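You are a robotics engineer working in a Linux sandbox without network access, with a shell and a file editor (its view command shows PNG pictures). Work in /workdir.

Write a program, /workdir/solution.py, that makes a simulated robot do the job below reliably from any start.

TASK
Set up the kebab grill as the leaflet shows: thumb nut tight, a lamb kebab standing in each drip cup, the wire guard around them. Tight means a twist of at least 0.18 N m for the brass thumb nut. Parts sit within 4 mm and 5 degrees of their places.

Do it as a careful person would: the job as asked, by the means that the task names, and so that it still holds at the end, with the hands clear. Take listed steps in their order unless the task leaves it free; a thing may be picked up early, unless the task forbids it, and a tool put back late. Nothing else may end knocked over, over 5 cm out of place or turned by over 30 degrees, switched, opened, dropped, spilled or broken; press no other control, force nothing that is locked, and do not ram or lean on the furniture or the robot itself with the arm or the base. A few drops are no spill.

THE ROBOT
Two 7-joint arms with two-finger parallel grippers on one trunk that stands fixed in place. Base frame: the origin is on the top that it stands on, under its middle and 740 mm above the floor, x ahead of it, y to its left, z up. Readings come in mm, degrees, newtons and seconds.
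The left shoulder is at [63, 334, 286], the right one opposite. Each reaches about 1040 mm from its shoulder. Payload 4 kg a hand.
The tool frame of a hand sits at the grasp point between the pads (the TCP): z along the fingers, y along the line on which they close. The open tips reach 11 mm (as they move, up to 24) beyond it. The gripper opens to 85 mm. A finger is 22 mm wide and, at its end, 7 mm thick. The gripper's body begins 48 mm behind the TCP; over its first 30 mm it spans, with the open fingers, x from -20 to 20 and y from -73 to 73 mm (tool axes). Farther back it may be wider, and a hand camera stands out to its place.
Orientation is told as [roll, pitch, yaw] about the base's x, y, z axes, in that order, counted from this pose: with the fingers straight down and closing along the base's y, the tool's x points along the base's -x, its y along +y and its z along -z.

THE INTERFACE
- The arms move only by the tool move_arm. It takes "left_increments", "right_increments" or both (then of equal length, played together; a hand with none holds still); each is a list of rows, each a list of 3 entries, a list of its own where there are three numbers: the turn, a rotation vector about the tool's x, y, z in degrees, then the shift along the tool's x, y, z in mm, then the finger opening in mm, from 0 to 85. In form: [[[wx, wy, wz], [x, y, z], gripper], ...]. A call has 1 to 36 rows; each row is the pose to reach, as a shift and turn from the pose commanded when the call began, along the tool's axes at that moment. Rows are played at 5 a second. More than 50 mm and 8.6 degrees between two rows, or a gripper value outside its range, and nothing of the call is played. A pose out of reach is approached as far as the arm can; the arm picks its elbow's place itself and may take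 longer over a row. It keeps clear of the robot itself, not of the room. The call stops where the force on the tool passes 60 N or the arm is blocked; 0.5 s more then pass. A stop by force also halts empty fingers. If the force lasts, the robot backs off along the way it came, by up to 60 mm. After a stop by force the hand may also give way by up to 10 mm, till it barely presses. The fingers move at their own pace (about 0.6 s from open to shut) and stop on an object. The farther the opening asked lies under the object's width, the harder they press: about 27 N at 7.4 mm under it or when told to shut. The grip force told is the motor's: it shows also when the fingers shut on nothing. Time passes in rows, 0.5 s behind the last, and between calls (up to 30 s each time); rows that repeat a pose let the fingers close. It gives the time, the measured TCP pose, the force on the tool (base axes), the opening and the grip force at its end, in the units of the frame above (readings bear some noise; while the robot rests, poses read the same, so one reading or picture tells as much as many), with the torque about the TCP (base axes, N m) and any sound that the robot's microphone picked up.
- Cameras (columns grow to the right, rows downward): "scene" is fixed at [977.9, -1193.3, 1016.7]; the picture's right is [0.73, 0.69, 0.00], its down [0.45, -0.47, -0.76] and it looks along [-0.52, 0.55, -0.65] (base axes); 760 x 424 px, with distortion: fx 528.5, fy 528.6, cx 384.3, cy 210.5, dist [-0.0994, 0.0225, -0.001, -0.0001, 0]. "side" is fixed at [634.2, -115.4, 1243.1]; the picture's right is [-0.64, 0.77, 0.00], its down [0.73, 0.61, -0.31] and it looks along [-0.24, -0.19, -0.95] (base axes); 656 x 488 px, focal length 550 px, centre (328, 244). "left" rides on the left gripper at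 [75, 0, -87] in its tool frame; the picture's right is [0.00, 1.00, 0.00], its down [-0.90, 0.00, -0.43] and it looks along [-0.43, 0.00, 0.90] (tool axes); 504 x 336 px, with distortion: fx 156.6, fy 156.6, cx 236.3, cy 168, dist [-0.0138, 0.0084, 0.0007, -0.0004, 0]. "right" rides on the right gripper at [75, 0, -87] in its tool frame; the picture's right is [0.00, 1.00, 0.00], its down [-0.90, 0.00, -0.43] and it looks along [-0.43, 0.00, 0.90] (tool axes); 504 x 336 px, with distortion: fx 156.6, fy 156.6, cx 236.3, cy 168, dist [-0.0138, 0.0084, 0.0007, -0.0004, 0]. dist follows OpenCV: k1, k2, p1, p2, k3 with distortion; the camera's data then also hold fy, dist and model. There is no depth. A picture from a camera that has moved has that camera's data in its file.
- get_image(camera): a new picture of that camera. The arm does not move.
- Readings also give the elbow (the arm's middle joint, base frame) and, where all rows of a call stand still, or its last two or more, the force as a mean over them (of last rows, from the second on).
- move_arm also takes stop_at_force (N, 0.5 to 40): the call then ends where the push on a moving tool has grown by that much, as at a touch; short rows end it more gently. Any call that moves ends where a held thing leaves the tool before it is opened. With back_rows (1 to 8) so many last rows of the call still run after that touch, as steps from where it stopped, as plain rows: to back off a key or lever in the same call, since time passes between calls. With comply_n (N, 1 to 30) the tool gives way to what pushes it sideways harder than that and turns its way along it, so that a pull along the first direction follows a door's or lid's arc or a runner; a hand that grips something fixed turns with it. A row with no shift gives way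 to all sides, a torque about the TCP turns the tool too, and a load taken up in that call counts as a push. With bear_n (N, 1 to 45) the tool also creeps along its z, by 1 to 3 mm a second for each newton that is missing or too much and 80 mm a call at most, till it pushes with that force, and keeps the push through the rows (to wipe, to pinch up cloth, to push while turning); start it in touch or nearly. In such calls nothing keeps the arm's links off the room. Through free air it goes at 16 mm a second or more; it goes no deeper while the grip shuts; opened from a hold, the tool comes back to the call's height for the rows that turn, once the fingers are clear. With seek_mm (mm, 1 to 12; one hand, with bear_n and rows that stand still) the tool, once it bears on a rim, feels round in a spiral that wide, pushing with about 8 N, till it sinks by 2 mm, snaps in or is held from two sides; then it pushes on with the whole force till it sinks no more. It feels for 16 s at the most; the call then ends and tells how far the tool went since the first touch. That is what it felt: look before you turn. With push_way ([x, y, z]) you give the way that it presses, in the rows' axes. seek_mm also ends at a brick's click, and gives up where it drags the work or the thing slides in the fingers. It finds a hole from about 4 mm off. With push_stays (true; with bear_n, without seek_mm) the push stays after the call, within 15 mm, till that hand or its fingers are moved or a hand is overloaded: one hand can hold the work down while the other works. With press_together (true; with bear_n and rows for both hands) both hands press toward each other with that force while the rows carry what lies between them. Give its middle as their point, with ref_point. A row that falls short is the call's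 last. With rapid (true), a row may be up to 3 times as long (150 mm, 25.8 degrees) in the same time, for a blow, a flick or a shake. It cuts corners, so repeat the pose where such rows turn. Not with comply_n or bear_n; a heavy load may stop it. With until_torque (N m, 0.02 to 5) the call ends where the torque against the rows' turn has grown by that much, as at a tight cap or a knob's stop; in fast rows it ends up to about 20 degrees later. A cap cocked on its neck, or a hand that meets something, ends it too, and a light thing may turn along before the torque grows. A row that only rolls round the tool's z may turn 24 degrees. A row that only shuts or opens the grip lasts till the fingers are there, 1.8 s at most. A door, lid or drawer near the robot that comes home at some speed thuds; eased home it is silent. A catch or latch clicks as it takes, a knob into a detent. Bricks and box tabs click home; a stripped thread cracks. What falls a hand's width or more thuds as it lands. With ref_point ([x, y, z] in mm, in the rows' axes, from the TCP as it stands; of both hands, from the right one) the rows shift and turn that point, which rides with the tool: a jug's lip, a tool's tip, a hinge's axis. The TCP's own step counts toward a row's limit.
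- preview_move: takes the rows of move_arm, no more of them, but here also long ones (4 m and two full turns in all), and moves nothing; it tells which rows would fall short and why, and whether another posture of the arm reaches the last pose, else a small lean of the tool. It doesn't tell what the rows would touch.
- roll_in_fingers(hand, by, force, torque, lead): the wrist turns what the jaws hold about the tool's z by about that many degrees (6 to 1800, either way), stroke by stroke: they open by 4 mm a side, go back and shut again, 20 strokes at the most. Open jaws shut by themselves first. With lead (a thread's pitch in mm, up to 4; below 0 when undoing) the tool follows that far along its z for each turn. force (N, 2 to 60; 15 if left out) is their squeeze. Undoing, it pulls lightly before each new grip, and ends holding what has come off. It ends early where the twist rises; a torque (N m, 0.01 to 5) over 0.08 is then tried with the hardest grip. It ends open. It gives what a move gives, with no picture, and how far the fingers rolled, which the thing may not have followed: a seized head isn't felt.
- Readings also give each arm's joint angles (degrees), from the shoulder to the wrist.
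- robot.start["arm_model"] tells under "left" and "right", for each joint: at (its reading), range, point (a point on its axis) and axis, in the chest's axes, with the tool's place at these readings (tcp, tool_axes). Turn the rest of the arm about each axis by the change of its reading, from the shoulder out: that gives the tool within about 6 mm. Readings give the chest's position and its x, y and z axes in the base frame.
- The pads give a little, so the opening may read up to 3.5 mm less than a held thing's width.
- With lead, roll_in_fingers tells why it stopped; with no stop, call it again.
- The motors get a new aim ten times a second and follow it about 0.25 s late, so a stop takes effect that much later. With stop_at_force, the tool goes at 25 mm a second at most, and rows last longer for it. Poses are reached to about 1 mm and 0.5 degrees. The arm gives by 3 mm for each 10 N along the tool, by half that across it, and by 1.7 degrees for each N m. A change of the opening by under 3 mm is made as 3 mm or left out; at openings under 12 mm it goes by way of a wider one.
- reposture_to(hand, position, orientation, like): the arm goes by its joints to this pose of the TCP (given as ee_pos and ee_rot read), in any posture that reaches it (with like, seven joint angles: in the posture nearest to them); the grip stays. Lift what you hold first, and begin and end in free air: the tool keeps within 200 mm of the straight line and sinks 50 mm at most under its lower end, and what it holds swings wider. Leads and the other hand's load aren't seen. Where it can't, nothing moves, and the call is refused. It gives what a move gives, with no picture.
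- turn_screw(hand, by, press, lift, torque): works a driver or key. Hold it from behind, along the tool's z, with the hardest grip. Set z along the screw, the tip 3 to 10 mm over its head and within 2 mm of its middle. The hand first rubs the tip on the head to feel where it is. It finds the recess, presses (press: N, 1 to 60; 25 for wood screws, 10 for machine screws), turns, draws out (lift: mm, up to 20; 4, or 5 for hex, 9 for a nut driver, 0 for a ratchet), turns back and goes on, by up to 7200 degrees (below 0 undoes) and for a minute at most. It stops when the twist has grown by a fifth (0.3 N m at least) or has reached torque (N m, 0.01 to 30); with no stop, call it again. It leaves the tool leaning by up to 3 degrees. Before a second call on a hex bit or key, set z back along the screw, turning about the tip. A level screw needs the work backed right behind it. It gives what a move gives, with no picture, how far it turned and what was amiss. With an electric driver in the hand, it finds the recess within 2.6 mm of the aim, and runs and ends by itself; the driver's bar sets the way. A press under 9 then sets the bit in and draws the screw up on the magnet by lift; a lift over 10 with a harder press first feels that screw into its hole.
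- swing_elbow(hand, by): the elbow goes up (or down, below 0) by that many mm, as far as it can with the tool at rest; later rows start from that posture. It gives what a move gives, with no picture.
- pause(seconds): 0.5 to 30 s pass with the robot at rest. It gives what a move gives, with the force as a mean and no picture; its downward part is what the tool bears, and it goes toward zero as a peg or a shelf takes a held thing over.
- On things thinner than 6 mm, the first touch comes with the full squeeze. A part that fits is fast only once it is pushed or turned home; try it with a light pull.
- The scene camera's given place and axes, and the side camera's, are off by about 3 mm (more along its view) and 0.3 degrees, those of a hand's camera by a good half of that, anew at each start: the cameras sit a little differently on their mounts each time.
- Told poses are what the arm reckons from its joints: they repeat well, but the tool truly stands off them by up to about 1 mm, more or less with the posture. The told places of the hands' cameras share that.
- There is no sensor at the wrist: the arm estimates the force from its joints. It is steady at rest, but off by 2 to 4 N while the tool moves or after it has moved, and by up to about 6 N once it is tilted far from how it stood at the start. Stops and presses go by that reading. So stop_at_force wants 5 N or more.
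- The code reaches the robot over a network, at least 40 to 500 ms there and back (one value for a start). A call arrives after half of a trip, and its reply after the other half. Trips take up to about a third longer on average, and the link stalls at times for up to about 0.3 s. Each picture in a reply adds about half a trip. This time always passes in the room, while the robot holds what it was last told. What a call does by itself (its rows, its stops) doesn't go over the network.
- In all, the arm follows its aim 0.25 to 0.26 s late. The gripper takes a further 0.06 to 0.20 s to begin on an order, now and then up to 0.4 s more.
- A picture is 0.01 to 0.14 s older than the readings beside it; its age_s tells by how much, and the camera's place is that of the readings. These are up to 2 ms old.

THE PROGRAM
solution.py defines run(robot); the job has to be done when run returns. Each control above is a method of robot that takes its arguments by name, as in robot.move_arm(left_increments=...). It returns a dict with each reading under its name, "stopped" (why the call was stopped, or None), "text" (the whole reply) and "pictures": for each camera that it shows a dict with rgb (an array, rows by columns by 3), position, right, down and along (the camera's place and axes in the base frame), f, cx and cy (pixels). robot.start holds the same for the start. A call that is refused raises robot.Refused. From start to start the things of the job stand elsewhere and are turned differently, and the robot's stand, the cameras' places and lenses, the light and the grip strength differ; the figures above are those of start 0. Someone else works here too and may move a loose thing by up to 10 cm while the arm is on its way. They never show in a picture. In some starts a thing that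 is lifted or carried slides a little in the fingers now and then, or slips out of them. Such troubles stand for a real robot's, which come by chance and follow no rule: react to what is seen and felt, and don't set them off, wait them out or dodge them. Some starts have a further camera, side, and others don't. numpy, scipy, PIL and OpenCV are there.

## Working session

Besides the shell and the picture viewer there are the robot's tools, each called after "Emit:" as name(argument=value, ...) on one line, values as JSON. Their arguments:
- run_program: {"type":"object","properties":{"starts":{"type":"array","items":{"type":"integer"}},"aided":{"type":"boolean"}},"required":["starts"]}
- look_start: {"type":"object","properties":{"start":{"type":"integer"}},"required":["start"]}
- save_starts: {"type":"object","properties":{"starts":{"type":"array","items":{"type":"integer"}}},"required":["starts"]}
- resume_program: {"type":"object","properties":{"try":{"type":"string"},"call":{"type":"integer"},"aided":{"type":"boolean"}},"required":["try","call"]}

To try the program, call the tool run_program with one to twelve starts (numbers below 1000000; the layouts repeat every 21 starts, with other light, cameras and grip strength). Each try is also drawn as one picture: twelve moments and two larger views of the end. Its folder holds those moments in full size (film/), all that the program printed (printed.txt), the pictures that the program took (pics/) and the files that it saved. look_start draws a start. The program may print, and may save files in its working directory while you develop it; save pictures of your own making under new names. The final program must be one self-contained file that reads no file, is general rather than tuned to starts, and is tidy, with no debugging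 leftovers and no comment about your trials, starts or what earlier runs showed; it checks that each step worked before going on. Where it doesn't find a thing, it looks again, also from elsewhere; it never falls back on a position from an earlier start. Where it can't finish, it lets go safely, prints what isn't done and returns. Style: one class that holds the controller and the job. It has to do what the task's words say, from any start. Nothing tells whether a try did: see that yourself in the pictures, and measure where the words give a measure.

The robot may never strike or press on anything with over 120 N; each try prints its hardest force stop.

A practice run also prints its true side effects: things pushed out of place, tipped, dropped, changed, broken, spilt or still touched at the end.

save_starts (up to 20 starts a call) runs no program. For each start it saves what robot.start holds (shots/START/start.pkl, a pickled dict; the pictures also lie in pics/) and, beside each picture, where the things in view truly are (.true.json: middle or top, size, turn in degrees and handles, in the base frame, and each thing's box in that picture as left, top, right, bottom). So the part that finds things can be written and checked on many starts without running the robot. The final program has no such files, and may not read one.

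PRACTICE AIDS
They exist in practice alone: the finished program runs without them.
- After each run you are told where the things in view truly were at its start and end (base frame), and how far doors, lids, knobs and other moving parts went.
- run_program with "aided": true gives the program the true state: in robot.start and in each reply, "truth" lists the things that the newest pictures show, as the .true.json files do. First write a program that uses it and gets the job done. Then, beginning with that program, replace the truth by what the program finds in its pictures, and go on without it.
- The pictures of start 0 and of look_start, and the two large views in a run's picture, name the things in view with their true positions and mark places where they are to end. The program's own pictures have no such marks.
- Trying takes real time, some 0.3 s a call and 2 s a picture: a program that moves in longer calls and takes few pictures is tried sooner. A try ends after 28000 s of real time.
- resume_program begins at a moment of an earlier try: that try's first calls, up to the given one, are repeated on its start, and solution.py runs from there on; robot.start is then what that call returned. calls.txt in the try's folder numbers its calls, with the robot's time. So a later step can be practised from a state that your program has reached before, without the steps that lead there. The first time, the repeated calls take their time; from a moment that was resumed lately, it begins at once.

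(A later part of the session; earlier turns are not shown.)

View /workdir/tmp/scenes0.png

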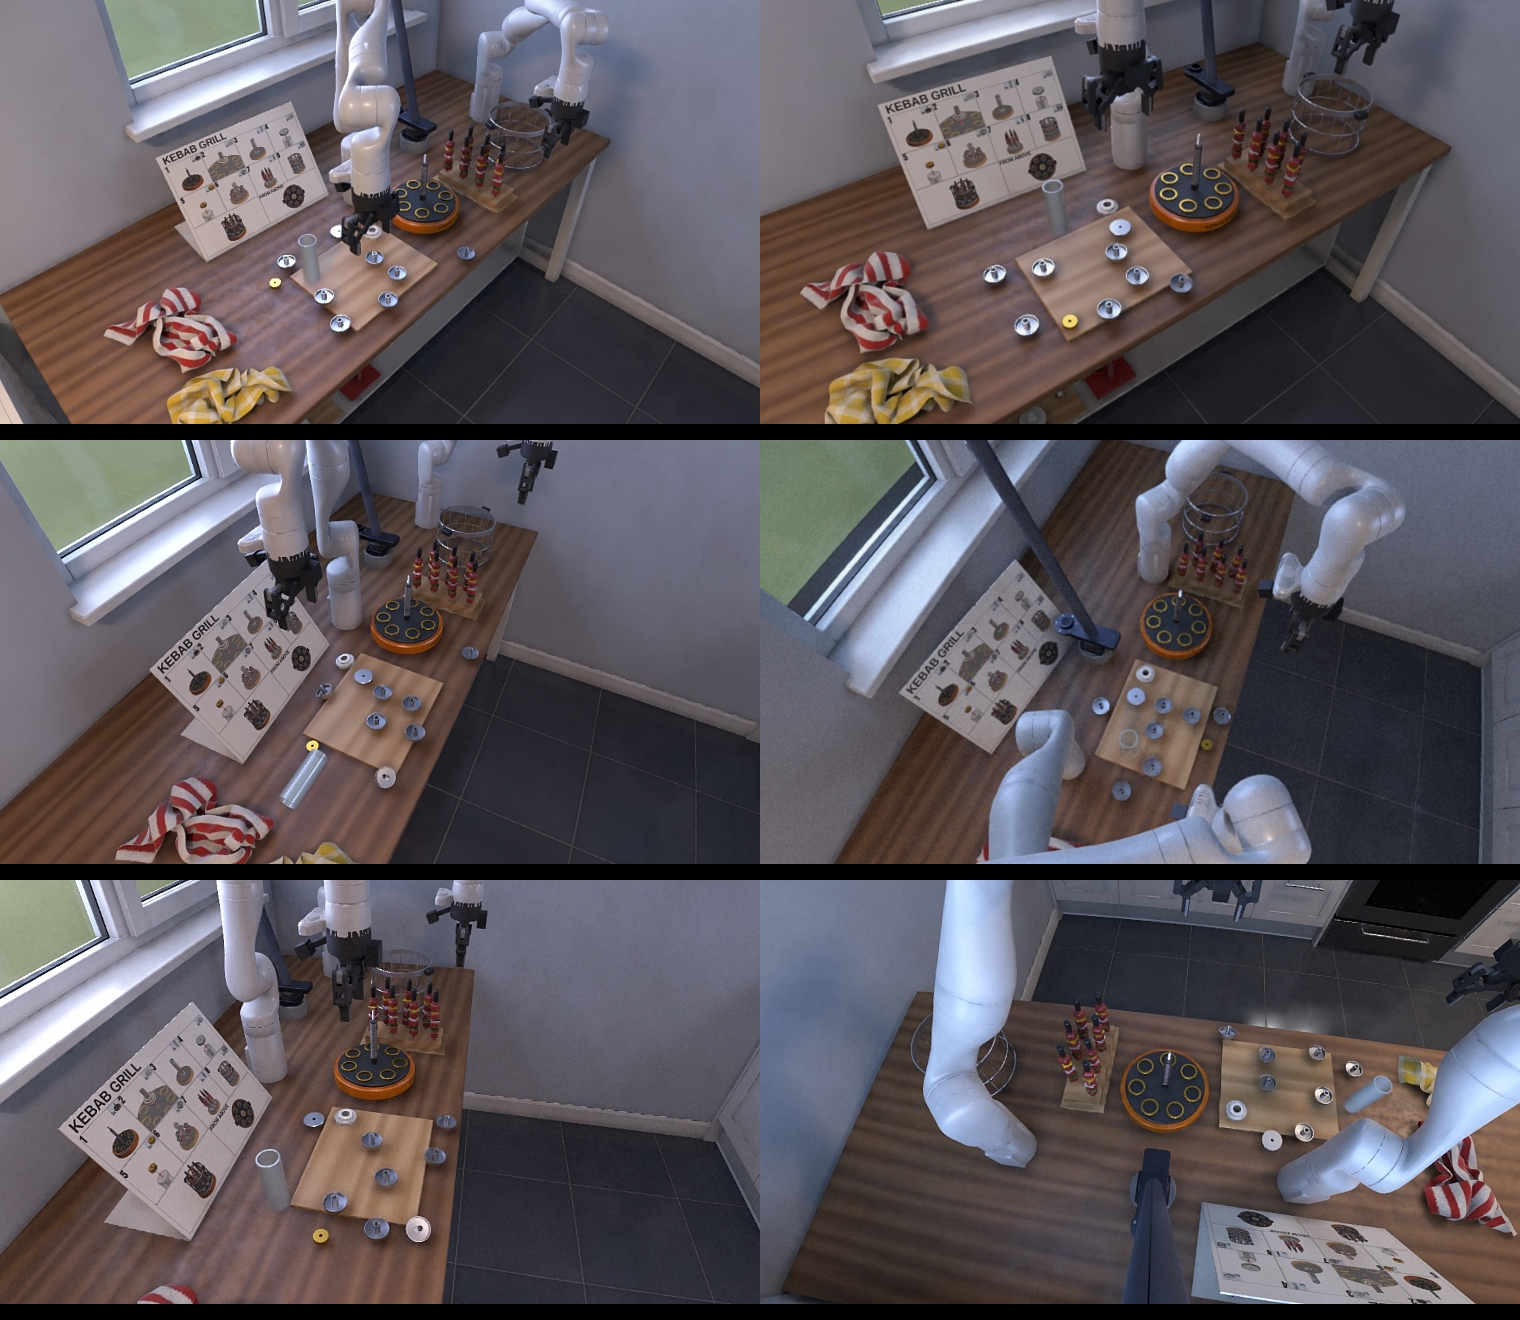

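View /workdir/tmp/scenes6.png

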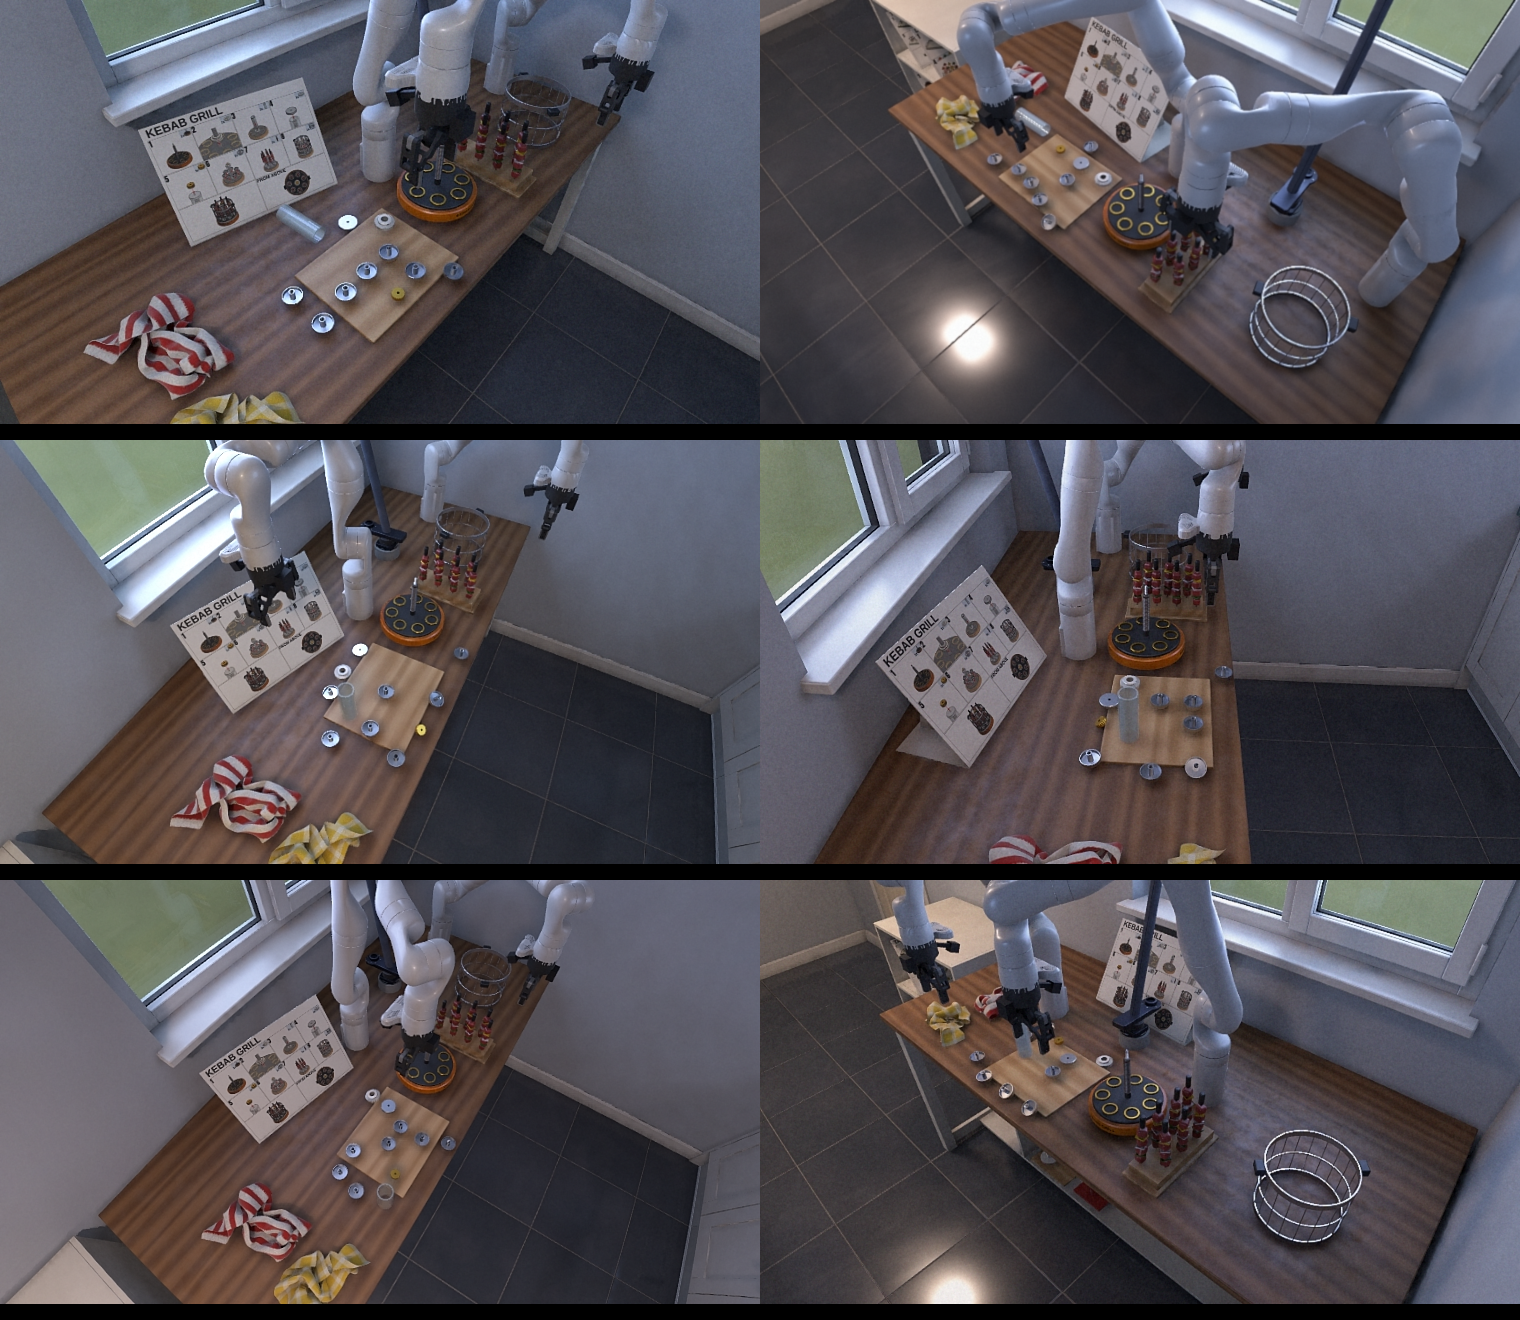

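View /workdir/tmp/scenes12.png

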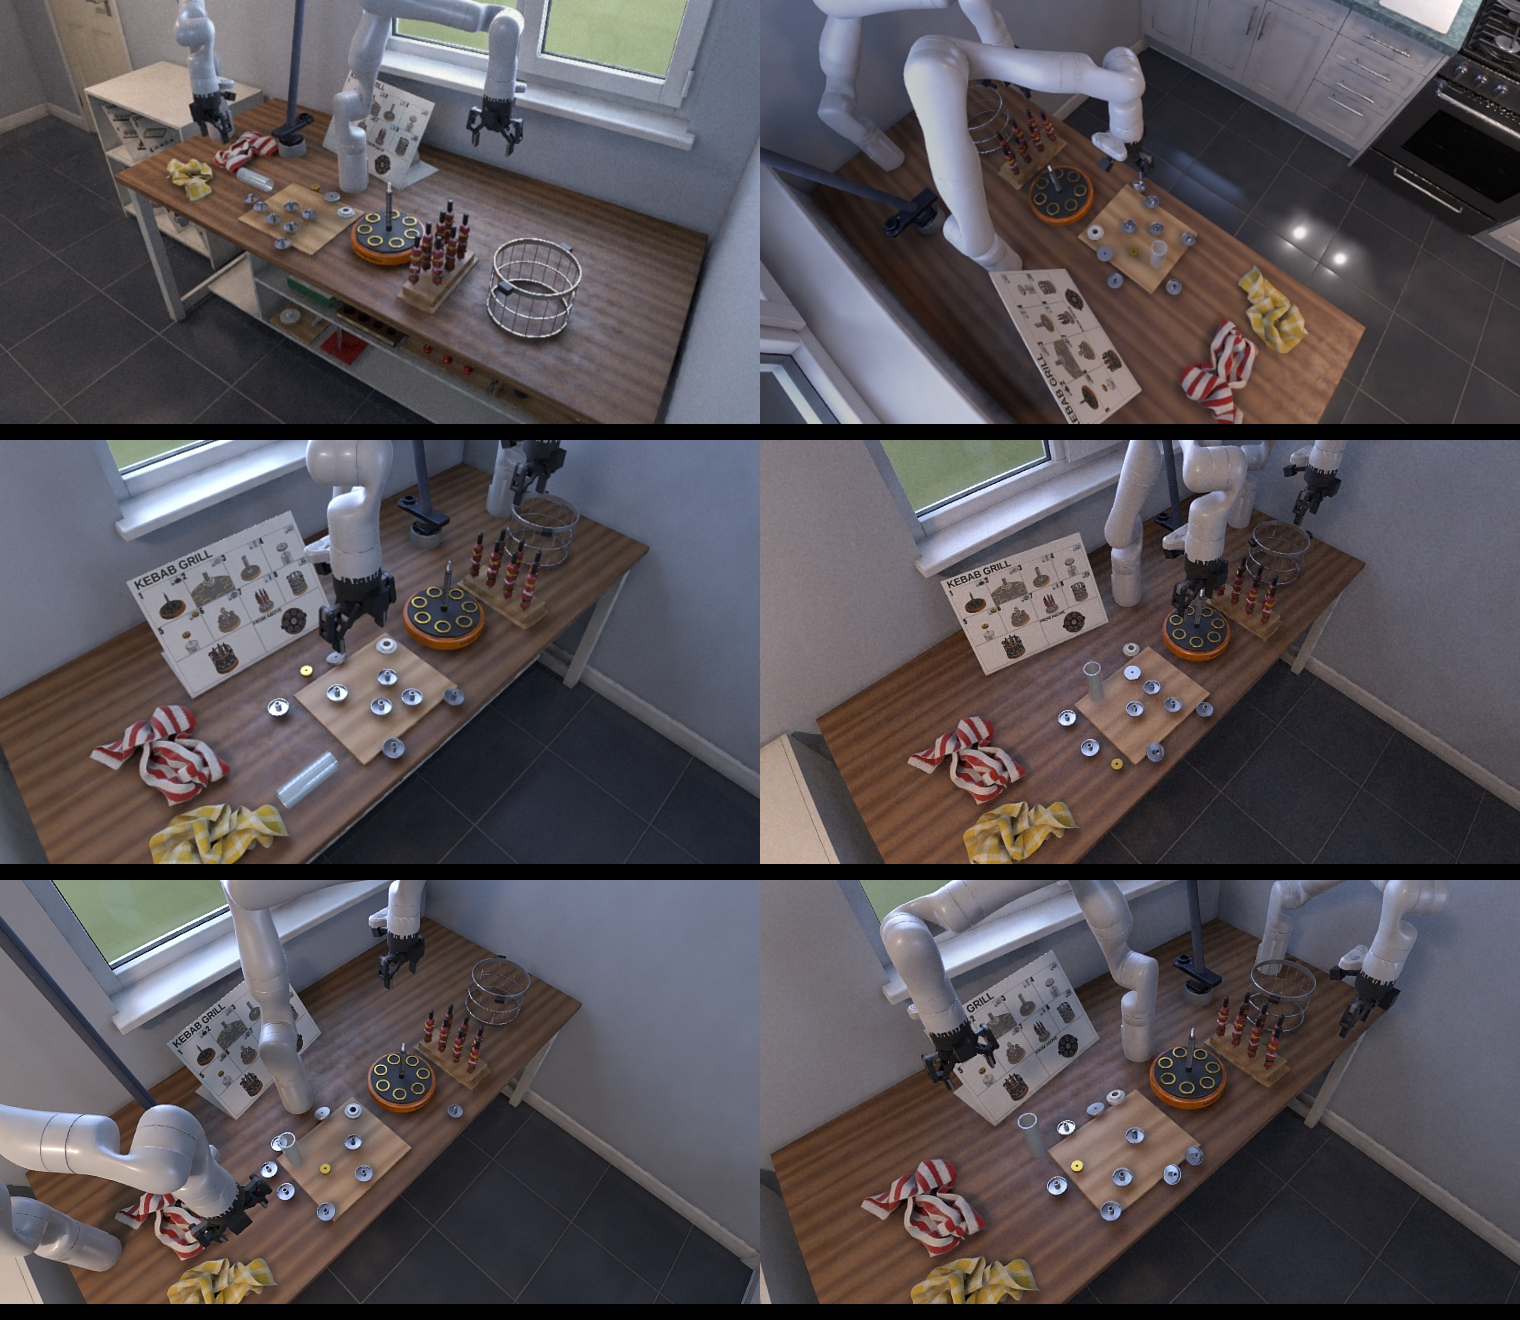

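```bash
cd /workdir; cat > tmp/geo.py <<'E'
import numpy as np, cv2, pickle, json
def load(s): return pickle.load(open(f'/workdir/shots/{s}/start.pkl','rb'))
def K(p): return np.array([[p['f'],0,p['cx']],[0,p.get('fy',p['f']),p['cy']],[0,0,1.]])
def D(p): return np.array(p.get('dist',[0,0,0,0,0]),float)
def Rm(p): return np.array([p['right'],p['down'],p['along']],float)
def ray(p,uv):
    uv=np.array(uv,float).reshape(-1,1,2)
    n=cv2.undistortPoints(uv,K(p),D(p)).reshape(-1,2)
    d=np.c_[n,np.ones(len(n))]@Rm(p)
    return d/np.linalg.norm(d,axis=1,keepdims=True)
def proj(p,X):
    X=(np.array(X,float).reshape(-1,3)-p['position'])@Rm(p).T
    return cv2.projectPoints(X,np.zeros(3),np.zeros(3),K(p),D(p))[0].reshape(-1,2)
def tri(obs):
    A=np.zeros((3,3));b=np.zeros(3)
    for p,uv in obs:
        d=ray(p,uv)[0];M=np.eye(3)-np.outer(d,d);A+=M;b+=M@np.array(p['position'])
    return np.linalg.solve(A,b)
def onz(p,uv,z):
    d=ray(p,uv); o=np.array(p['position']); return o+d*((z-o[2])/d[:,2:3])
def loadpic(path):
    from PIL import Image
    p=json.load(open(path.replace('.png','.json')))
    for k in ('position','right','down','along'): p[k]=np.array(p[k],float)
    p['rgb']=np.array(Image.open(path).convert('RGB'))
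    return p
E
python3 -c "
import sys; sys.path.insert(0,'tmp')
from geo import *
d=load(1); P=d['pictures']
for a,b in [((118,93),(117,186)),((294,57),(261,113)),((165,228),(163,256))]:
    print(tri([(P['scene'],a),(P['side'],b)]))
print(onz(P['scene'],[(165,228),(325,174)],0))
print(onz(P['scene'],[(690,147),(300,423),(500,43),(0,200)],0))
"
python3 -c "
from PIL import Image
im=Image.open('/workdir/shots/1/pics/000_scene.png').crop((110,50,335,235)).resize((1350,1110),Image.LANCZOS); im.save('/workdir/tmp/a.png')"
```

```text
[-102.21672241 -857.38549582  305.9108321 ]
[-111.46122025 -439.06743205  259.20491494]
[ -16.62505892 -877.28077739  -16.96173178]
[[   5.05563685 -873.41275745    0.        ]
 [  47.70819031 -460.72672027    0.        ]]
[[  534.32372102   470.10167173     0.        ]
 [  599.36690066  -826.48073163     0.        ]
 [ -262.96326296   477.52785172     0.        ]
 [ -351.3431637  -1214.81976407     0.        ]]
```

View /workdir/tmp/a.png

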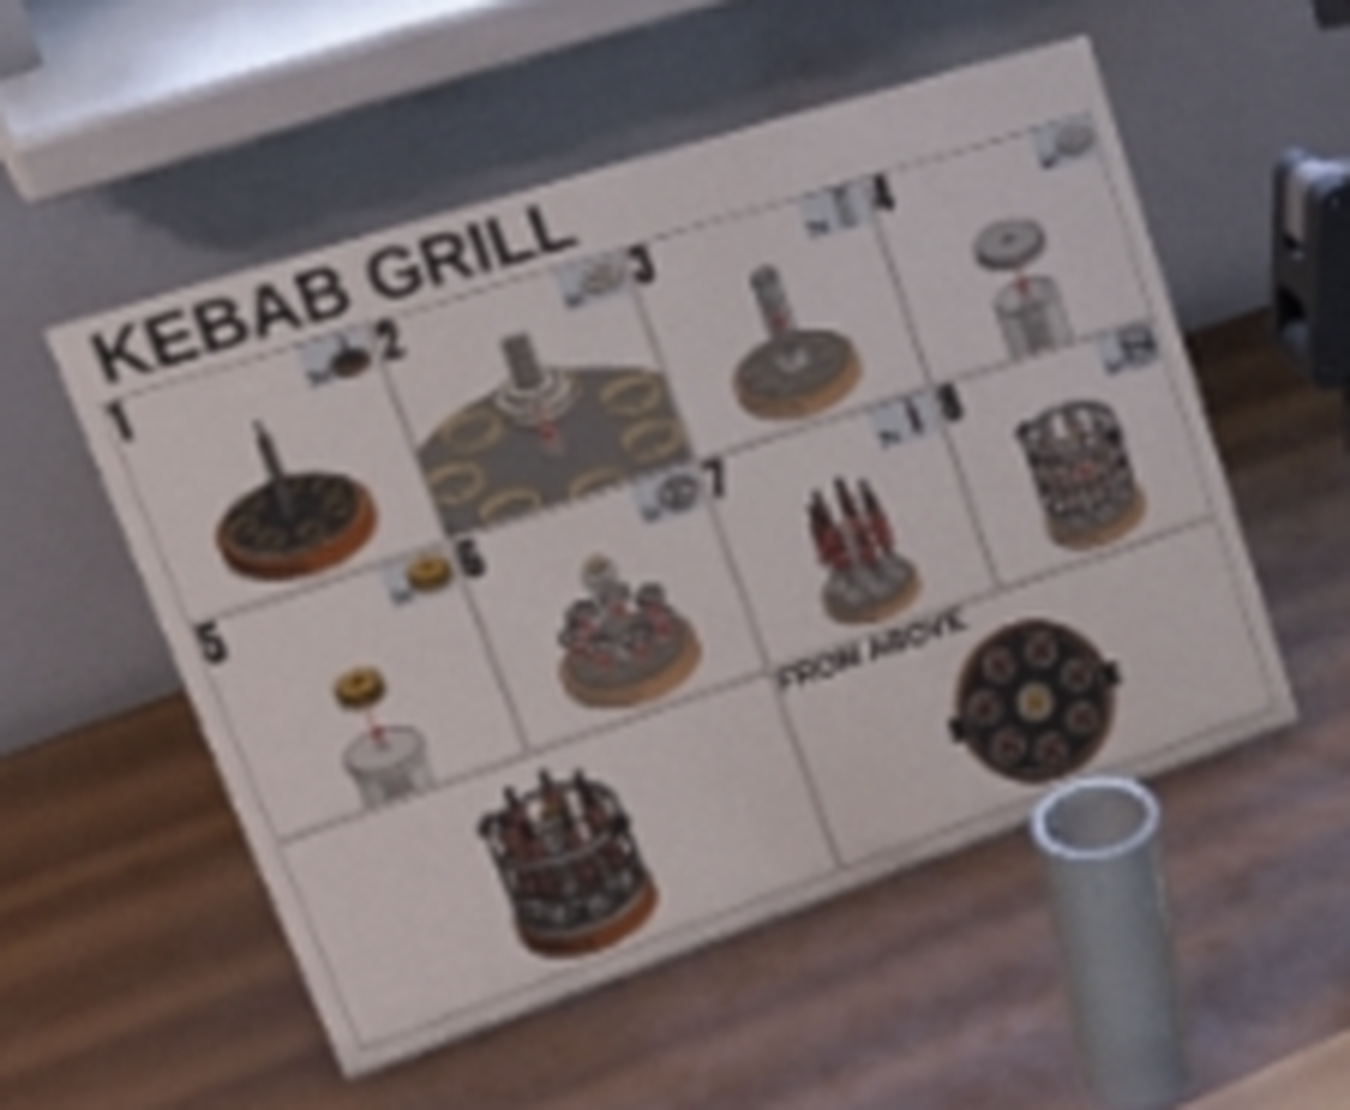

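```bash
cd /workdir; mkdir -p dev; cat > dev/lib0.py <<'E'
import numpy as np, pickle, time
from scipy.spatial.transform import Rotation as Rot
R0=np.diag([-1.,1,-1])
def rpy2R(r): return Rot.from_euler('xyz',r,degrees=True).as_matrix()@R0
def R2rpy(R): return Rot.from_matrix(R@R0.T).as_euler('xyz',degrees=True)
class Bot:
    def __init__(s,robot):
        s.r=robot; s.last=robot.start; s.n=0
        s.grip={h:85. for h in('left','right')}
        for h in s.grip:
            if s.last[h+'_grasp_force']>3: s.grip[h]=0
            else: s.grip[h]=min(85,s.last[h+'_opening'])
    def pose(s,h): return np.array(s.last[h+'_ee_pos'],float),rpy2R(s.last[h+'_ee_rot'])
    def show(s,tag=''):
        L=s.last
        for h in('left','right'):
            print(tag,h,L[h+'_ee_pos'],L[h+'_ee_rot'],'F',L[h+'_force'],'T',L[h+'_torque'],'op',L[h+'_opening'],L[h+'_grasp_force'],'q',L[h+'_joint angles'])
        print('   t',L['time'],'stopped',L['stopped'],list(L.get('pictures',{})))
    def rows(s,h,way,grip=None,step=40,turn=8):
        p0,Ra=s.pose(h); p,R=p0,Ra; out=[]
        if grip is not None: s.grip[h]=grip
        for q,Q in way:
            q=np.array(q,float); Q=R if Q is None else (rpy2R(Q) if np.ndim(Q)==1 else Q)
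            w=Rot.from_matrix(R.T@Q).as_rotvec()
            n=int(max(1,np.ceil(np.linalg.norm(q-p)/step),np.ceil(np.degrees(np.linalg.norm(w))/turn)))
            for i in range(1,n+1):
                pi=p+(q-p)*i/n; Ri=R@Rot.from_rotvec(w*i/n).as_matrix()
                out.append((pi,Ri))
            p,R=q,Q
        return out
    def go(s,h,way,grip=None,step=40,turn=8,**kw):
        pts=s.rows(h,way,grip,step,turn)
        while pts:
            p0,Ra=s.pose(h)
            rows=[[np.degrees(Rot.from_matrix(Ra.T@R).as_rotvec()).tolist(),(Ra.T@(p-p0)).tolist(),float(s.grip[h])] for p,R in pts[:20]]
            pts=pts[20:]
            t=time.time()
            s.last=s.r.move_arm(**{h+'_increments':rows},**kw)
            print('move',h,len(rows),'real',round(time.time()-t,2))
            if s.last['stopped']: break
        s.show()
        return s.last
    def snap(s,cam,tag):
        t=time.time()
        s.last=s.r.get_image(camera=cam)
        pickle.dump(dict(s.last),open(f'{tag}.pkl','wb'))
        print('snap',tag,round(time.time()-t,2))
        return s.last['pictures'][cam]
E
cat > solution.py <<'E'
import sys, os
def run(robot):
    print(os.getcwd(), sys.version, os.listdir('.'))
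    print([a for a in dir(robot) if not a.startswith('_')])
    sys.path.insert(0,'/workdir/dev')
    from lib0 import Bot
    b=Bot(robot)
    print(robot.start.keys())
    print(robot.start.get('truth'))
    r=b.go('right',[([300,-600,360],[0,0,0])])
    print(r['text']); print(r.keys())
    r=b.snap('right','a')
    print(b.last['text']); print(b.last.keys())
    r=robot.preview_move(right_increments=[[[0,0,0],[0,0,100],85],[[0,0,0],[100,300,300],85],[[0,0,90],[100,300,300],85]])
    print(r)
E
```

```text
(no output)
```

Emit:
run_program(starts=[1], aided=true)

```text
start 1: the program ran to its end; ended at 3 s after 3 calls; force stops 0; side effects: none; picture: runs/003_start1/film.png
truly, at the start (base frame, mm): orange grill base middle [295.0, -300.0, 102.0], turned 90.0 degrees; ceramic ring middle [194.0, -484.0, 9.0], turned -20.0 degrees; glass tube middle [186.0, -611.0, 65.0], turned 93.0 degrees; tube cap middle [282.0, -503.0, 17.0], turned 93.0 degrees; drip cup middle [400.0, -792.0, 17.0], turned 35.0 degrees; lamb kebab middle [433.0, -129.0, 100.0], turned 90.0 degrees; drip cup middle [463.0, -644.0, 27.0], turned -145.0 degrees; lamb kebab middle [373.0, -132.0, 100.0], turned 140.0 degrees; drip cup middle [425.0, -553.0, 27.0], turned 90.0 degrees; lamb kebab middle [313.0, -129.0, 100.0], turned -170.0 degrees; drip cup middle [487.0, -486.0, 18.0], turned 163.0 degrees; lamb kebab middle [257.0, -133.0, 100.0], turned -120.0 degrees; drip cup middle [296.0, -703.0, 27.0], turned 84.0 degrees; lamb kebab middle [407.0, -81.0, 100.0], turned -70.0 degrees; drip cup middle [246.0, -794.0, 17.0], turned -96.0 degrees; lamb kebab middle [347.0, -77.0, 100.0], turned -20.0 degrees
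truly, at the end (base frame, mm): orange grill base middle [295.0, -300.0, 102.0], turned 90.0 degrees; ceramic ring middle [194.0, -484.0, 9.0], turned -20.0 degrees; glass tube middle [186.0, -611.0, 65.0], turned 93.0 degrees; tube cap middle [282.0, -503.0, 17.0], turned 93.0 degrees; drip cup middle [400.0, -792.0, 17.0], turned 35.0 degrees; lamb kebab middle [433.0, -129.0, 100.0], turned 90.0 degrees; drip cup middle [463.0, -644.0, 27.0], turned -145.0 degrees; lamb kebab middle [373.0, -132.0, 100.0], turned 140.0 degrees; drip cup middle [425.0, -553.0, 27.0], turned 90.0 degrees; lamb kebab middle [313.0, -129.0, 100.0], turned -170.0 degrees; drip cup middle [487.0, -486.0, 18.0], turned 163.0 degrees; lamb kebab middle [257.0, -133.0, 100.0], turned -120.0 degrees; drip cup middle [296.0, -703.0, 27.0], turned 84.0 degrees; lamb kebab middle [407.0, -81.0, 100.0], turned -70.0 degrees; drip cup middle [246.0, -794.0, 17.0], turned -96.0 degrees; lamb kebab middle [347.0, -77.0, 100.0], turned -20.0 degrees
)', 'right hand would fall short': 'row 2, 3 (row 2: joint 4 at its end (1 is at the shoulder); short by 126.0 mm and 0.0 degrees; no clear posture reaches the last pose from here; it does with the tool turned by [0.0, 15.0, 0.0] degrees about the base axes)', 'truth': [{'name': 'orange grill base', 'centre': [295.0, -300.0, 102.0], 'size': [214.0, 214.0, 204.0], 'yaw': 90.0, 'tilt': 0, 'foot_top_z': [0.0, 204.0]}, {'name': 'ceramic ring', 'centre': [194.0, -484.0, 9.0], 'size': [52.0, 49.0, 17.0], 'yaw': -20.0, 'tilt': 0, 'foot_top_z': [0.0, 17.0]}, {'name': 'glass tube', 'centre': [186.0, -611.0, 65.0], 'size': [46.0, 46.0, 130.0], 'yaw': 93.0, 'tilt': 0, 'foot_top_z': [0.0, 130.0]}, {'name': 'tube cap', 'centre': [282.0, -503.0, 17.0], 'size': [50.0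, 48.0, 14.0], 'yaw': 93.0, 'tilt': 0, 'foot_top_z': [10.0, 24.0]}, {'name': 'drip cup', 'centre': [400.0, -792.0, 17.0], 'size': [47.0, 45.0, 34.0], 'yaw': 35.0, 'tilt': 0, 'foot_top_z': [0.0, 34.0]}, {'name': 'lamb kebab', 'centre': [433.0, -129.0, 100.0], 'size': [27.0, 27.0, 180.0], 'yaw': 90.0, 'tilt': 2, 'foot_top_z': [9.0, 191.0]}, {'name': 'drip cup', 'centre': [463.0, -644.0, 27.0], 'size': [47.0, 45.0, 34.0], 'yaw': -145.0, 'tilt': 0, 'foot_top_z': [10.0, 44.0]}, {'name': 'lamb kebab', 'centre': [373.0, -132.0, 100.0], 'size': [27.0, 27.0, 180.0], 'yaw': 140.0, 'tilt': 1, 'foot_top_z': [10.0, 190.0]}, {'name': 'drip cup', 'centre': [425.0, -553.0, 27.0], 'size': [47.0, 45.0, 34.0], 'yaw': 90.0, 'tilt': 0, 'foot_top_z': [10.0, 44.0]}, {'name': 'lamb kebab', 'centre': [313.0, -129.0, 100.0], 'size': [27.0, 27.0, 180.0], 'yaw': -170.0, 'tilt': 2, 'foot_top_z': [9.0, 191.0]}, {'name': 'drip cup', 'centre': [487.0, -486.0, 18.0], 'size': [47.0, 45.0, 34.0], 'yaw': 163.0, 'tilt': 6, 'foot_top_z': [-2.0, 38.0]}, {'name': 'lamb kebab', 'centre': [257.0, -133.0, 100.0], 'size': [27.0, 27.0, 180.0], 'yaw': -120.0, 'tilt': 2, 'foot_top_z': [10.0, 190.0]}, {'name': 'drip cup', 'centre': [296.0, -703.0, 27.0], 'size': [47.0, 45.0, 34.0], 'yaw': 84.0, 'tilt': 0, 'foot_top_z': [10.0, 44.0]}, {'name': 'lamb kebab', 'centre': [407.0, -81.0, 100.0], 'size': [27.0, 27.0, 180.0], 'yaw': -70.0, 'tilt': 2, 'foot_top_z': [9.0, 191.0]}, {'name': 'drip cup', 'centre': [246.0, -794.0, 17.0], 'size': [47.0, 45.0, 34.0], 'yaw': -96.0, 'tilt': 0, 'foot_top_z': [0.0, 34.0]}, {'name': 'lamb kebab', 'centre': [347.0, -77.0, 100.0], 'size': [27.0, 27.0, 180.0], 'yaw': -20.0, 'tilt': 2, 'foot_top_z': [9.0, 191.0]}], 'pictures': {}}
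```

```bash
cd /workdir; ls -R runs/003_start1; cut -c1-1500 runs/003_start1/printed.txt; cat runs/003_start1/calls.txt | cut -c1-300
```

```text
runs/003_start1:
a.pkl
calls.txt
film
film.png
pics
printed.txt
solution.py

runs/003_start1/film:
00_0s.png
01_0s.png
02_0s.png
03_0s.png
04_0s.png
05_0s.png
06_3s.png
07_3s.png
08_3s.png
09_3s.png
10_3s.png
11_3s.png

runs/003_start1/pics:
000_left.json
000_left.png
000_right.json
000_right.png
000_scene.json
000_scene.png
000_side.json
000_side.png
002_right.json
002_right.png
/workdir/runs/003_start1 3.13.15 (main, Aug  5 2026, 12:25:43) [GCC 15.3.0] ['.link', 'solution.py', 'printed.txt', 'pics']
['Refused', 'start']
dict_keys(['stopped', 'text', 'time', 'left_ee_pos', 'left_ee_rot', 'left_force', 'left_torque', 'left_opening', 'left_grasp_force', 'left_joint angles', 'left_elbow', 'right_ee_pos', 'right_ee_rot', 'right_force', 'right_torque', 'right_opening', 'right_grasp_force', 'right_joint angles', 'right_elbow', 'chest position', 'chest axes', 'truth', 'pictures', 'arm_model'])
[{'name': 'orange grill base', 'centre': [295.0, -300.0, 102.0], 'size': [214.0, 214.0, 204.0], 'yaw': 90.0, 'tilt': 0, 'foot_top_z': [0.0, 204.0]}, {'name': 'ceramic ring', 'centre': [194.0, -484.0, 9.0], 'size': [52.0, 49.0, 17.0], 'yaw': -20.0, 'tilt': 0, 'foot_top_z': [0.0, 17.0]}, {'name': 'glass tube', 'centre': [186.0, -611.0, 65.0], 'size': [46.0, 46.0, 130.0], 'yaw': 93.0, 'tilt': 0, 'foot_top_z': [0.0, 130.0]}, {'name': 'tube cap', 'centre': [282.0, -503.0, 17.0], 'size': [50.0, 48.0, 14.0], 'yaw': 93.0, 'tilt': 0, 'foot_top_z': [10.0, 24.0]}, {'name': 'drip cup', 'centre': [400.0, -792.0, 17.0], 'size': [47.0, 45.0, 34.0], 'yaw': 35.0, 'tilt': 0, 'foot_top_z': [0.0, 34.0]}, {'name': 'lamb kebab', 'centre': [433.0, -129.0, 100.0], 'size':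 [27.0, 27.0, 180.0], 'yaw': 90.0, 'tilt': 2, 'foot_top_z': [9.0, 191.0]}, {'name': 'drip cup', 'centre': [463.0, -644.0, 27.0], 'size': [47.0, 45.0, 34.0], 'yaw': -145.0, 'tilt': 0, 'foot_top_z': [10.0, 44.0]}, {'name': 'lamb kebab', 'centre': [373.0, -132.0, 100.0], 'size': [27.0, 27.0, 180.0], 'yaw': 140.0, 'tilt': 1, 'foot_top_z': [10.0, 190.0]}, {'name': 'drip cup', 'centre': [425.0, -553.0, 27.0], 'size': [47.0, 45.0, 34.0], 'yaw': 90.0, 'tilt': 0, 'foot_top_z': [10.0, 44.0]}, {'name': 'lamb kebab', 'centre': [313.0, -129.0, 100.0], 'size': [27.0, 27.0, 180.0], 'yaw': -170.0, 'tilt': 2, 'foot_top_z': [9.0, 191.0]}, {'name': 'drip cup', 'centre': [487.0, -486.0, 18.0], 'size': [47.0, 45.0, 34.0], 'yaw': 163.0, 'tilt': 6, 'foot_
move right 3 real 2.13
 left [457.7, -42.8, 369.0] [0.0, 0.0, 0.0] F [0.2, 0.1, 0.1] T [0.01, 0.03, 0.0] op 85.2 0.0 q [44.3, 33.7, 2.8, 48.5, -1.6, 97.8, 137.9]
 right [300.3, -599.8, 359.9] [0.0, -0.2, 0.0] F [-0.1, 1.4, -0.5] T [-0.05, 0.01, -0.17] op 85.2 0.0 q [-25.9, 6.4, 26.1, 90.5, -3.0, 83.7, -127.8]
   t 2.2 stopped None []
time: 2.2
left_ee_pos: [457.7, -42.8, 369.0]
left_ee_rot: [0.0, 0.0, 0.0]
left_force: [0.2, 0.1, 0.1]
left_torque: [0.01, 0.03, 0.0]
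left_opening: 85.2
left_grasp_force: 0.0
left_joint angles: [44.3, 33.7, 2.8, 48.5, -1.6, 97.8, 137.9]
left_elbow: [230.9, 171.0, 636.1]
right_ee_pos: [300.3, -599.8, 359.9]
right_ee_rot: [0.0, -0.2, 0.0]
right_force: [-0.1, 1.4, -0.5]
right_torque: [-0.05, 0.01, -0.17]
right_opening: 85.2
right_grasp_force: 0.0
right_joint angles: [-25.9, 6.4, 26.1, 90.5, -3.0, 83.7, -127.8]
right_elbow: [102.2, -357.1, 703.9]
right joints allow a turn about the tool's z of: [50.0, -300.0]
chest position: [0.1, -0.0, 285.8]
chest axes: [[1.0, 0.0, 0.0], [0.0, 1.0, 0.0], [0.0, 0.0, 1.0]]
dict_keys(['stopped', 'text', 'time', 'left_ee_pos', 'left_ee_rot', 'left_force', 'left_torque', 'left_opening', 'left_grasp_force', 'left_joint angles', 'left_elbow', 'right_ee_pos', 'right_ee_rot', 'right_force', 'right_torque', 'right_opening', 'right_grasp_force', 'right_joint angles', 'right_elbow', "right joints allow a turn about the tool's z of", 'chest position', 'chest axes', 'truth', 'pictures'])
snap a 1.39
taken
dict_keys(['stopped', 'text', 'taken', 'truth', 'pictures'])
{'stopped': None, 'text': 'right hand would fall short: row 2, 3 (row 2: joint 4 at its end (1 is at the shoulder); short by 126.0 mm and 0.0 degrees; no clear posture reaches the last pose from here; it does with the tool turned by [0.0, 15.0, 0.0] degrees about the base axes)', 'right hand would fall short': 'row 2, 3 (row 2: joint 4 at its end (1 is at the shoulder); short by 126.0 mm and 0.0 degrees; no clear posture reaches the last pose from here; it does with the tool turned by [0.0, 15.0, 0.0] degrees about the base axes)', 'truth': [{'name': 'orange grill base', 'centre': [295.0, -300.0, 102.0], 'size': [214.0, 214.0, 204.0], 'yaw': 90.0, 'tilt': 0, 'foot_top_z': [0.0, 204.0]}, {'name': 'ceramic ring', 'centre': [194.0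, -484.0, 9.0], 'size': [52.0, 49.0, 17.0], 'yaw': -20.0, 'tilt': 0, 'foot_top_z': [0.0, 17.0]}, {'name': 'glass tube', 'centre': [186.0, -611.0, 65.0], 'size': [46.0, 46.0, 130.0], 'yaw': 93.0, 'tilt': 0, 'foot_top_z': [0.0, 130.0]}, {'name': 'tube cap', 'centre': [282.0, -503.0, 17.0], 'size': [50.0, 48.0, 14.0], 'yaw': 93.0, 'tilt': 0, 'foot_top_z': [10.0, 24.0]}, {'name': 'drip cup', 'centre': [400.0, -792.0, 17.0], 'size': [47.0, 45.0, 34.0], 'yaw': 35.0, 'tilt': 0, 'foot_top_z': [0.0, 34.0]}, {'name': 'lamb kebab', 'centre': [433.0, -129.0, 100.0], 'size': [27.0, 27.0, 180.0], 'yaw': 90.0, 'tilt': 2, 'foot_top_z': [9.0, 191.0]}, {'name': 'drip cup', 'centre': [463.0, -644.0, 27.0], 'size': [47.0, 45.0, 34.0], 'yaw': -145.0, 'tilt': 0, 'foot_top_z'
1 2.2 s move_arm
2 2.4 s get_image
3 2.8 s preview_move
```

```bash
cd /workdir; sed -i 's/s.last=s.r.get_image(camera=cam)/r=s.r.get_image(camera=cam)/; s/pickle.dump(dict(s.last),open(f.{tag}.pkl.,.wb.))/pickle.dump(dict(s.last,pictures=r["pictures"],truth=r.get("truth")),open(f"{tag}.pkl","wb"))/; s/return s.last\[.pictures.\]\[cam\]/return r["pictures"][cam]/' dev/lib0.py; tail -7 dev/lib0.py
cat > solution.py <<'E'
import sys, os
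def run(robot):
    sys.path.insert(0,'/workdir/dev')
    from lib0 import Bot, rpy2R, Rot, np
    b=Bot(robot)
    def ori(yaw,tilt):
        return rpy2R([0,0,yaw])@Rot.from_euler('y',-tilt,degrees=True).as_matrix()
    def cam(h,c,yaw,tilt,tag,via=None):
        R=ori(yaw,tilt); p=np.array(c)-R@[75,0,-87]
        print(tag,p, R[:,2])
        b.go(h,(via or [])+[(p,R)])
        b.snap(h,tag)
    b.go('right',[([300,-700,350],[0,0,90]),([200,-750,350],[0,0,175])])
    cam('right',[125,-780,250],174,35,'leaf1')
    cam('right',[130,-660,260],174,35,'leaf2')
    cam('right',[140,-570,270],174,35,'leaf3')
    b.go('right',[([200,-700,350],[0,0,175]),([300,-700,350],[0,0,90]),([400,-700,300],[0,0,0])])
    cam('right',[400,-690,170],0,0,'nut')
    cam('right',[370,-553,165],0,0,'cup')
    cam('right',[230,-503,170],0,0,'cap')
    b.go('right',[([400,-500,300],[0,0,0])])
    cam('right',[295,-400,330],90,0,'base1')
    cam('right',[400,-300,260],180,0,'base2',via=[([400,-400,300],[0,0,135])] ) if 0 else None
    cam('right',[295,-500,180],90,20,'base3',via=[([330,-500,300],[0,0,90])])
    b.go('right',[([330,-500,300],[0,0,90])])
    b.go('left',[([400,0,369],[0,0,0])])
    cam('left',[300,-100,330],0,0,'keb1')
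    cam('left',[330,100,400],0,0,'guard1')
    cam('left',[330,200,350],0,0,'guard2')
E
```

```text
        return s.last
    def snap(s,cam,tag):
        t=time.time()
        r=s.r.get_image(camera=cam)
        pickle.dump(dict(s.last,pictures=r["pictures"],truth=r.get("truth")),open(f"{tag}.pkl","wb"))
        print('snap',tag,round(time.time()-t,2))
        return r["pictures"][cam]
```

Emit:
run_program(starts=[1], aided=true)

```text
start 1: the program ran to its end; ended at 44 s after 29 calls; force stops 0; side effects: none; picture: runs/004_start1/film.png
truly, at the start (base frame, mm): orange grill base middle [295.0, -300.0, 102.0], turned 90.0 degrees; ceramic ring middle [194.0, -484.0, 9.0], turned -20.0 degrees; glass tube middle [186.0, -611.0, 65.0], turned 93.0 degrees; tube cap middle [282.0, -503.0, 17.0], turned 93.0 degrees; drip cup middle [400.0, -792.0, 17.0], turned 35.0 degrees; lamb kebab middle [433.0, -129.0, 100.0], turned 90.0 degrees; drip cup middle [463.0, -644.0, 27.0], turned -145.0 degrees; lamb kebab middle [373.0, -132.0, 100.0], turned 140.0 degrees; drip cup middle [425.0, -553.0, 27.0], turned 90.0 degrees; lamb kebab middle [313.0, -129.0, 100.0], turned -170.0 degrees; drip cup middle [487.0, -486.0, 18.0], turned 163.0 degrees; lamb kebab middle [257.0, -133.0, 100.0], turned -120.0 degrees; drip cup middle [296.0, -703.0, 27.0], turned 84.0 degrees; lamb kebab middle [407.0, -81.0, 100.0], turned -70.0 degrees; drip cup middle [246.0, -794.0, 17.0], turned -96.0 degrees; lamb kebab middle [347.0, -77.0, 100.0], turned -20.0 degrees
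truly, at the end (base frame, mm): orange grill base middle [295.0, -300.0, 102.0], turned 90.0 degrees; ceramic ring middle [194.0, -484.0, 9.0], turned -20.0 degrees; glass tube middle [186.0, -611.0, 65.0], turned 93.0 degrees; tube cap middle [282.0, -503.0, 17.0], turned 93.0 degrees; drip cup middle [400.0, -792.0, 17.0], turned 35.0 degrees; lamb kebab middle [433.0, -129.0, 100.0], turned 90.0 degrees; drip cup middle [463.0, -644.0, 27.0], turned -145.0 degrees; lamb kebab middle [373.0, -132.0, 100.0], turned 140.0 degrees; drip cup middle [425.0, -553.0, 27.0], turned 90.0 degrees; lamb kebab middle [313.0, -129.0, 100.0], turned -170.0 degrees; drip cup middle [487.0, -486.0, 18.0], turned 163.0 degrees; lamb kebab middle [257.0, -133.0, 100.0], turned -120.0 degrees; drip cup middle [296.0, -703.0, 27.0], turned 84.0 degrees; lamb kebab middle [407.0, -81.0, 100.0], turned -70.0 degrees; drip cup middle [246.0, -794.0, 17.0], turned -96.0 degrees; lamb kebab middle [347.0, -77.0, 100.0], turned -20.0 degrees
ght [295.3, -325.5, 244.2] [0.0, 0.0, 90.0] F [-0.7, 0.1, -0.8] T [-0.04, -0.12, 0.04] op 85.2 0.0 q [29.8, -7.0, 25.9, 124.9, 3.5, 61.5, -95.7]
   t 30.8 stopped None []
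snap base1 1.79
base3 [ 295.         -399.76730097  123.89825274] [ 7.59437276e-17  3.42020143e-01 -9.39692621e-01]
move right 11 real 3.33
 left [457.6, -42.7, 369.3] [0.0, 0.0, 0.0] F [0.3, 0.0, 0.0] T [0.04, 0.05, -0.01] op 85.2 0.1 q [44.2, 33.6, 2.7, 48.6, -1.5, 97.8, 137.9]
 right [294.1, -399.3, 123.7] [0.0, -20.1, 90.0] F [-1.0, 2.5, 1.2] T [-0.45, -0.11, -0.12] op 85.2 0.1 q [-2.7, 21.9, 44.0, 132.2, -36.5, 53.7, -15.8]
   t 34.1 stopped None []
snap base3 1.4
move right 6 real 2.29
 left [457.7, -42.8, 369.0] [0.0, 0.0, 0.0] F [0.3, -0.1, -0.1] T [0.04, 0.06, 0.0] op 85.2 0.1 q [44.2, 33.7, 2.7, 48.5, -1.5, 97.9, 137.9]
 right [331.3, -499.9, 300.6] [0.1, 0.0, 89.9] F [-1.5, 1.2, -2.3] T [-0.16, -0.34, -0.01] op 85.2 0.1 q [14.7, 2.6, 49.6, 106.1, -2.0, 72.4, -54.6]
   t 36.4 stopped None []
move left 2 real 2.2
 left [399.4, 0.2, 369.2] [-0.1, -0.1, 0.0] F [3.4, 1.0, -2.9] T [-0.21, 0.64, -0.01] op 85.2 0.1 q [44.9, 22.1, 1.4, 67.4, -0.5, 90.4, 136.5]
 right [331.5, -499.9, 300.1] [0.3, 0.0, 90.0] F [-1.4, 1.3, -2.2] T [-0.14, -0.33, 0.01] op 85.2 0.0 q [14.6, 2.7, 49.6, 106.1, -2.0, 72.4, -54.5]
   t 37.6 stopped None []
keb1 [ 375. -100.  243.] [ 0.  0. -1.]
move left 5 real 2.16
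 left [374.7, -100.3, 242.8] [0.1, 0.0, 0.0] F [1.7, 0.3, 0.9] T [-0.22, 0.22, 0.05] op 85.2 0.1 q [54.1, 33.3, 0.6, 72.5, -0.3, 74.4, 126.6]
 right [331.4, -500.1, 300.1] [0.3, 0.1, 89.9] F [-1.7, 1.8, -2.3] T [-0.21, -0.37, 0.01] op 85.2 0.1 q [14.6, 2.7, 49.6, 106.1, -1.9, 72.4, -54.5]
   t 39.4 stopped None []
snap keb1 1.21
guard1 [405. 100. 313.] [ 0.  0. -1.]
move left 6 real 2.54
 left [405.6, 100.5, 313.2] [-0.1, 0.0, 0.0] F [2.1, 1.8, 1.0] T [-0.39, 0.22, 0.1] op 85.2 0.1 q [35.9, 14.8, 3.3, 88.1, -0.9, 77.1, 147.5]
 right [331.5, -500.0, 300.0] [0.3, 0.0, 89.9] F [-1.7, 1.8, -2.3] T [-0.21, -0.34, 0.01] op 85.2 0.1 q [14.6, 2.7, 49.6, 106.1, -1.9, 72.4, -54.5]
   t 41.8 stopped None []
snap guard1 1.93
guard2 [405. 200. 263.] [ 0.  0. -1.]
move left 3 real 1.68
 left [404.6, 200.2, 263.3] [-0.2, 0.0, 0.0] F [3.2, -1.5, -1.2] T [0.07, 0.49, 0.13] op 85.2 0.0 q [25.2, 10.8, 5.9, 102.9, -1.4, 66.3, 161.2]
 right [331.4, -500.1, 299.9] [0.3, 0.0, 89.9] F [-1.8, 1.5, -2.3] T [-0.19, -0.34, 0.0] op 85.2 0.1 q [14.6, 2.7, 49.6, 106.1, -2.0, 72.4, -54.5]
   t 43.5 stopped None []
snap guard2 1.26
```

```bash
cd /workdir; cat > tmp/mont.py <<'E'
import sys,pickle
from PIL import Image
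# usage: mont.py out cols scale file[:x0,y0,x1,y1][@rot] ...
out,cols,sc=sys.argv[1],int(sys.argv[2]),float(sys.argv[3])
ims=[]
for a in sys.argv[4:]:
    rot=0
    if '@' in a: a,rot=a.split('@'); rot=int(rot)
    box=None
    if ':' in a: a,box=a.split(':'); box=tuple(map(int,box.split(',')))
    if a.endswith('.pkl'):
        d=pickle.load(open(a,'rb')); im=Image.fromarray(list(d['pictures'].values())[0]['rgb'])
    else: im=Image.open(a).convert('RGB')
    if box: im=im.crop(box)
    im=im.resize((int(im.width*sc),int(im.height*sc)),Image.BICUBIC)
    if rot: im=im.rotate(rot,expand=True)
    ims.append(im)
w=max(i.width for i in ims);h=max(i.height for i in ims)
W=Image.new('RGB',(w*cols,h*((len(ims)+cols-1)//cols)))
for k,i in enumerate(ims): W.paste(i,((k%cols)*w,(k//cols)*h))
W.save(out)
E
R=runs/004_start1; python3 tmp/mont.py tmp/a.png 2 1.8 $R/leaf1.pkl@180 $R/leaf2.pkl@180 $R/leaf3.pkl@180;  python3 tmp/mont.py tmp/b.png 2 1.6 $R/nut.pkl $R/cup.pkl $R/cap.pkl $R/base1.pkl $R/base3.pkl $R/keb1.pkl;  python3 tmp/mont.py tmp/c.png 2 1.6 $R/guard1.pkl $R/guard2.pkl
```

```text
(no output)
```

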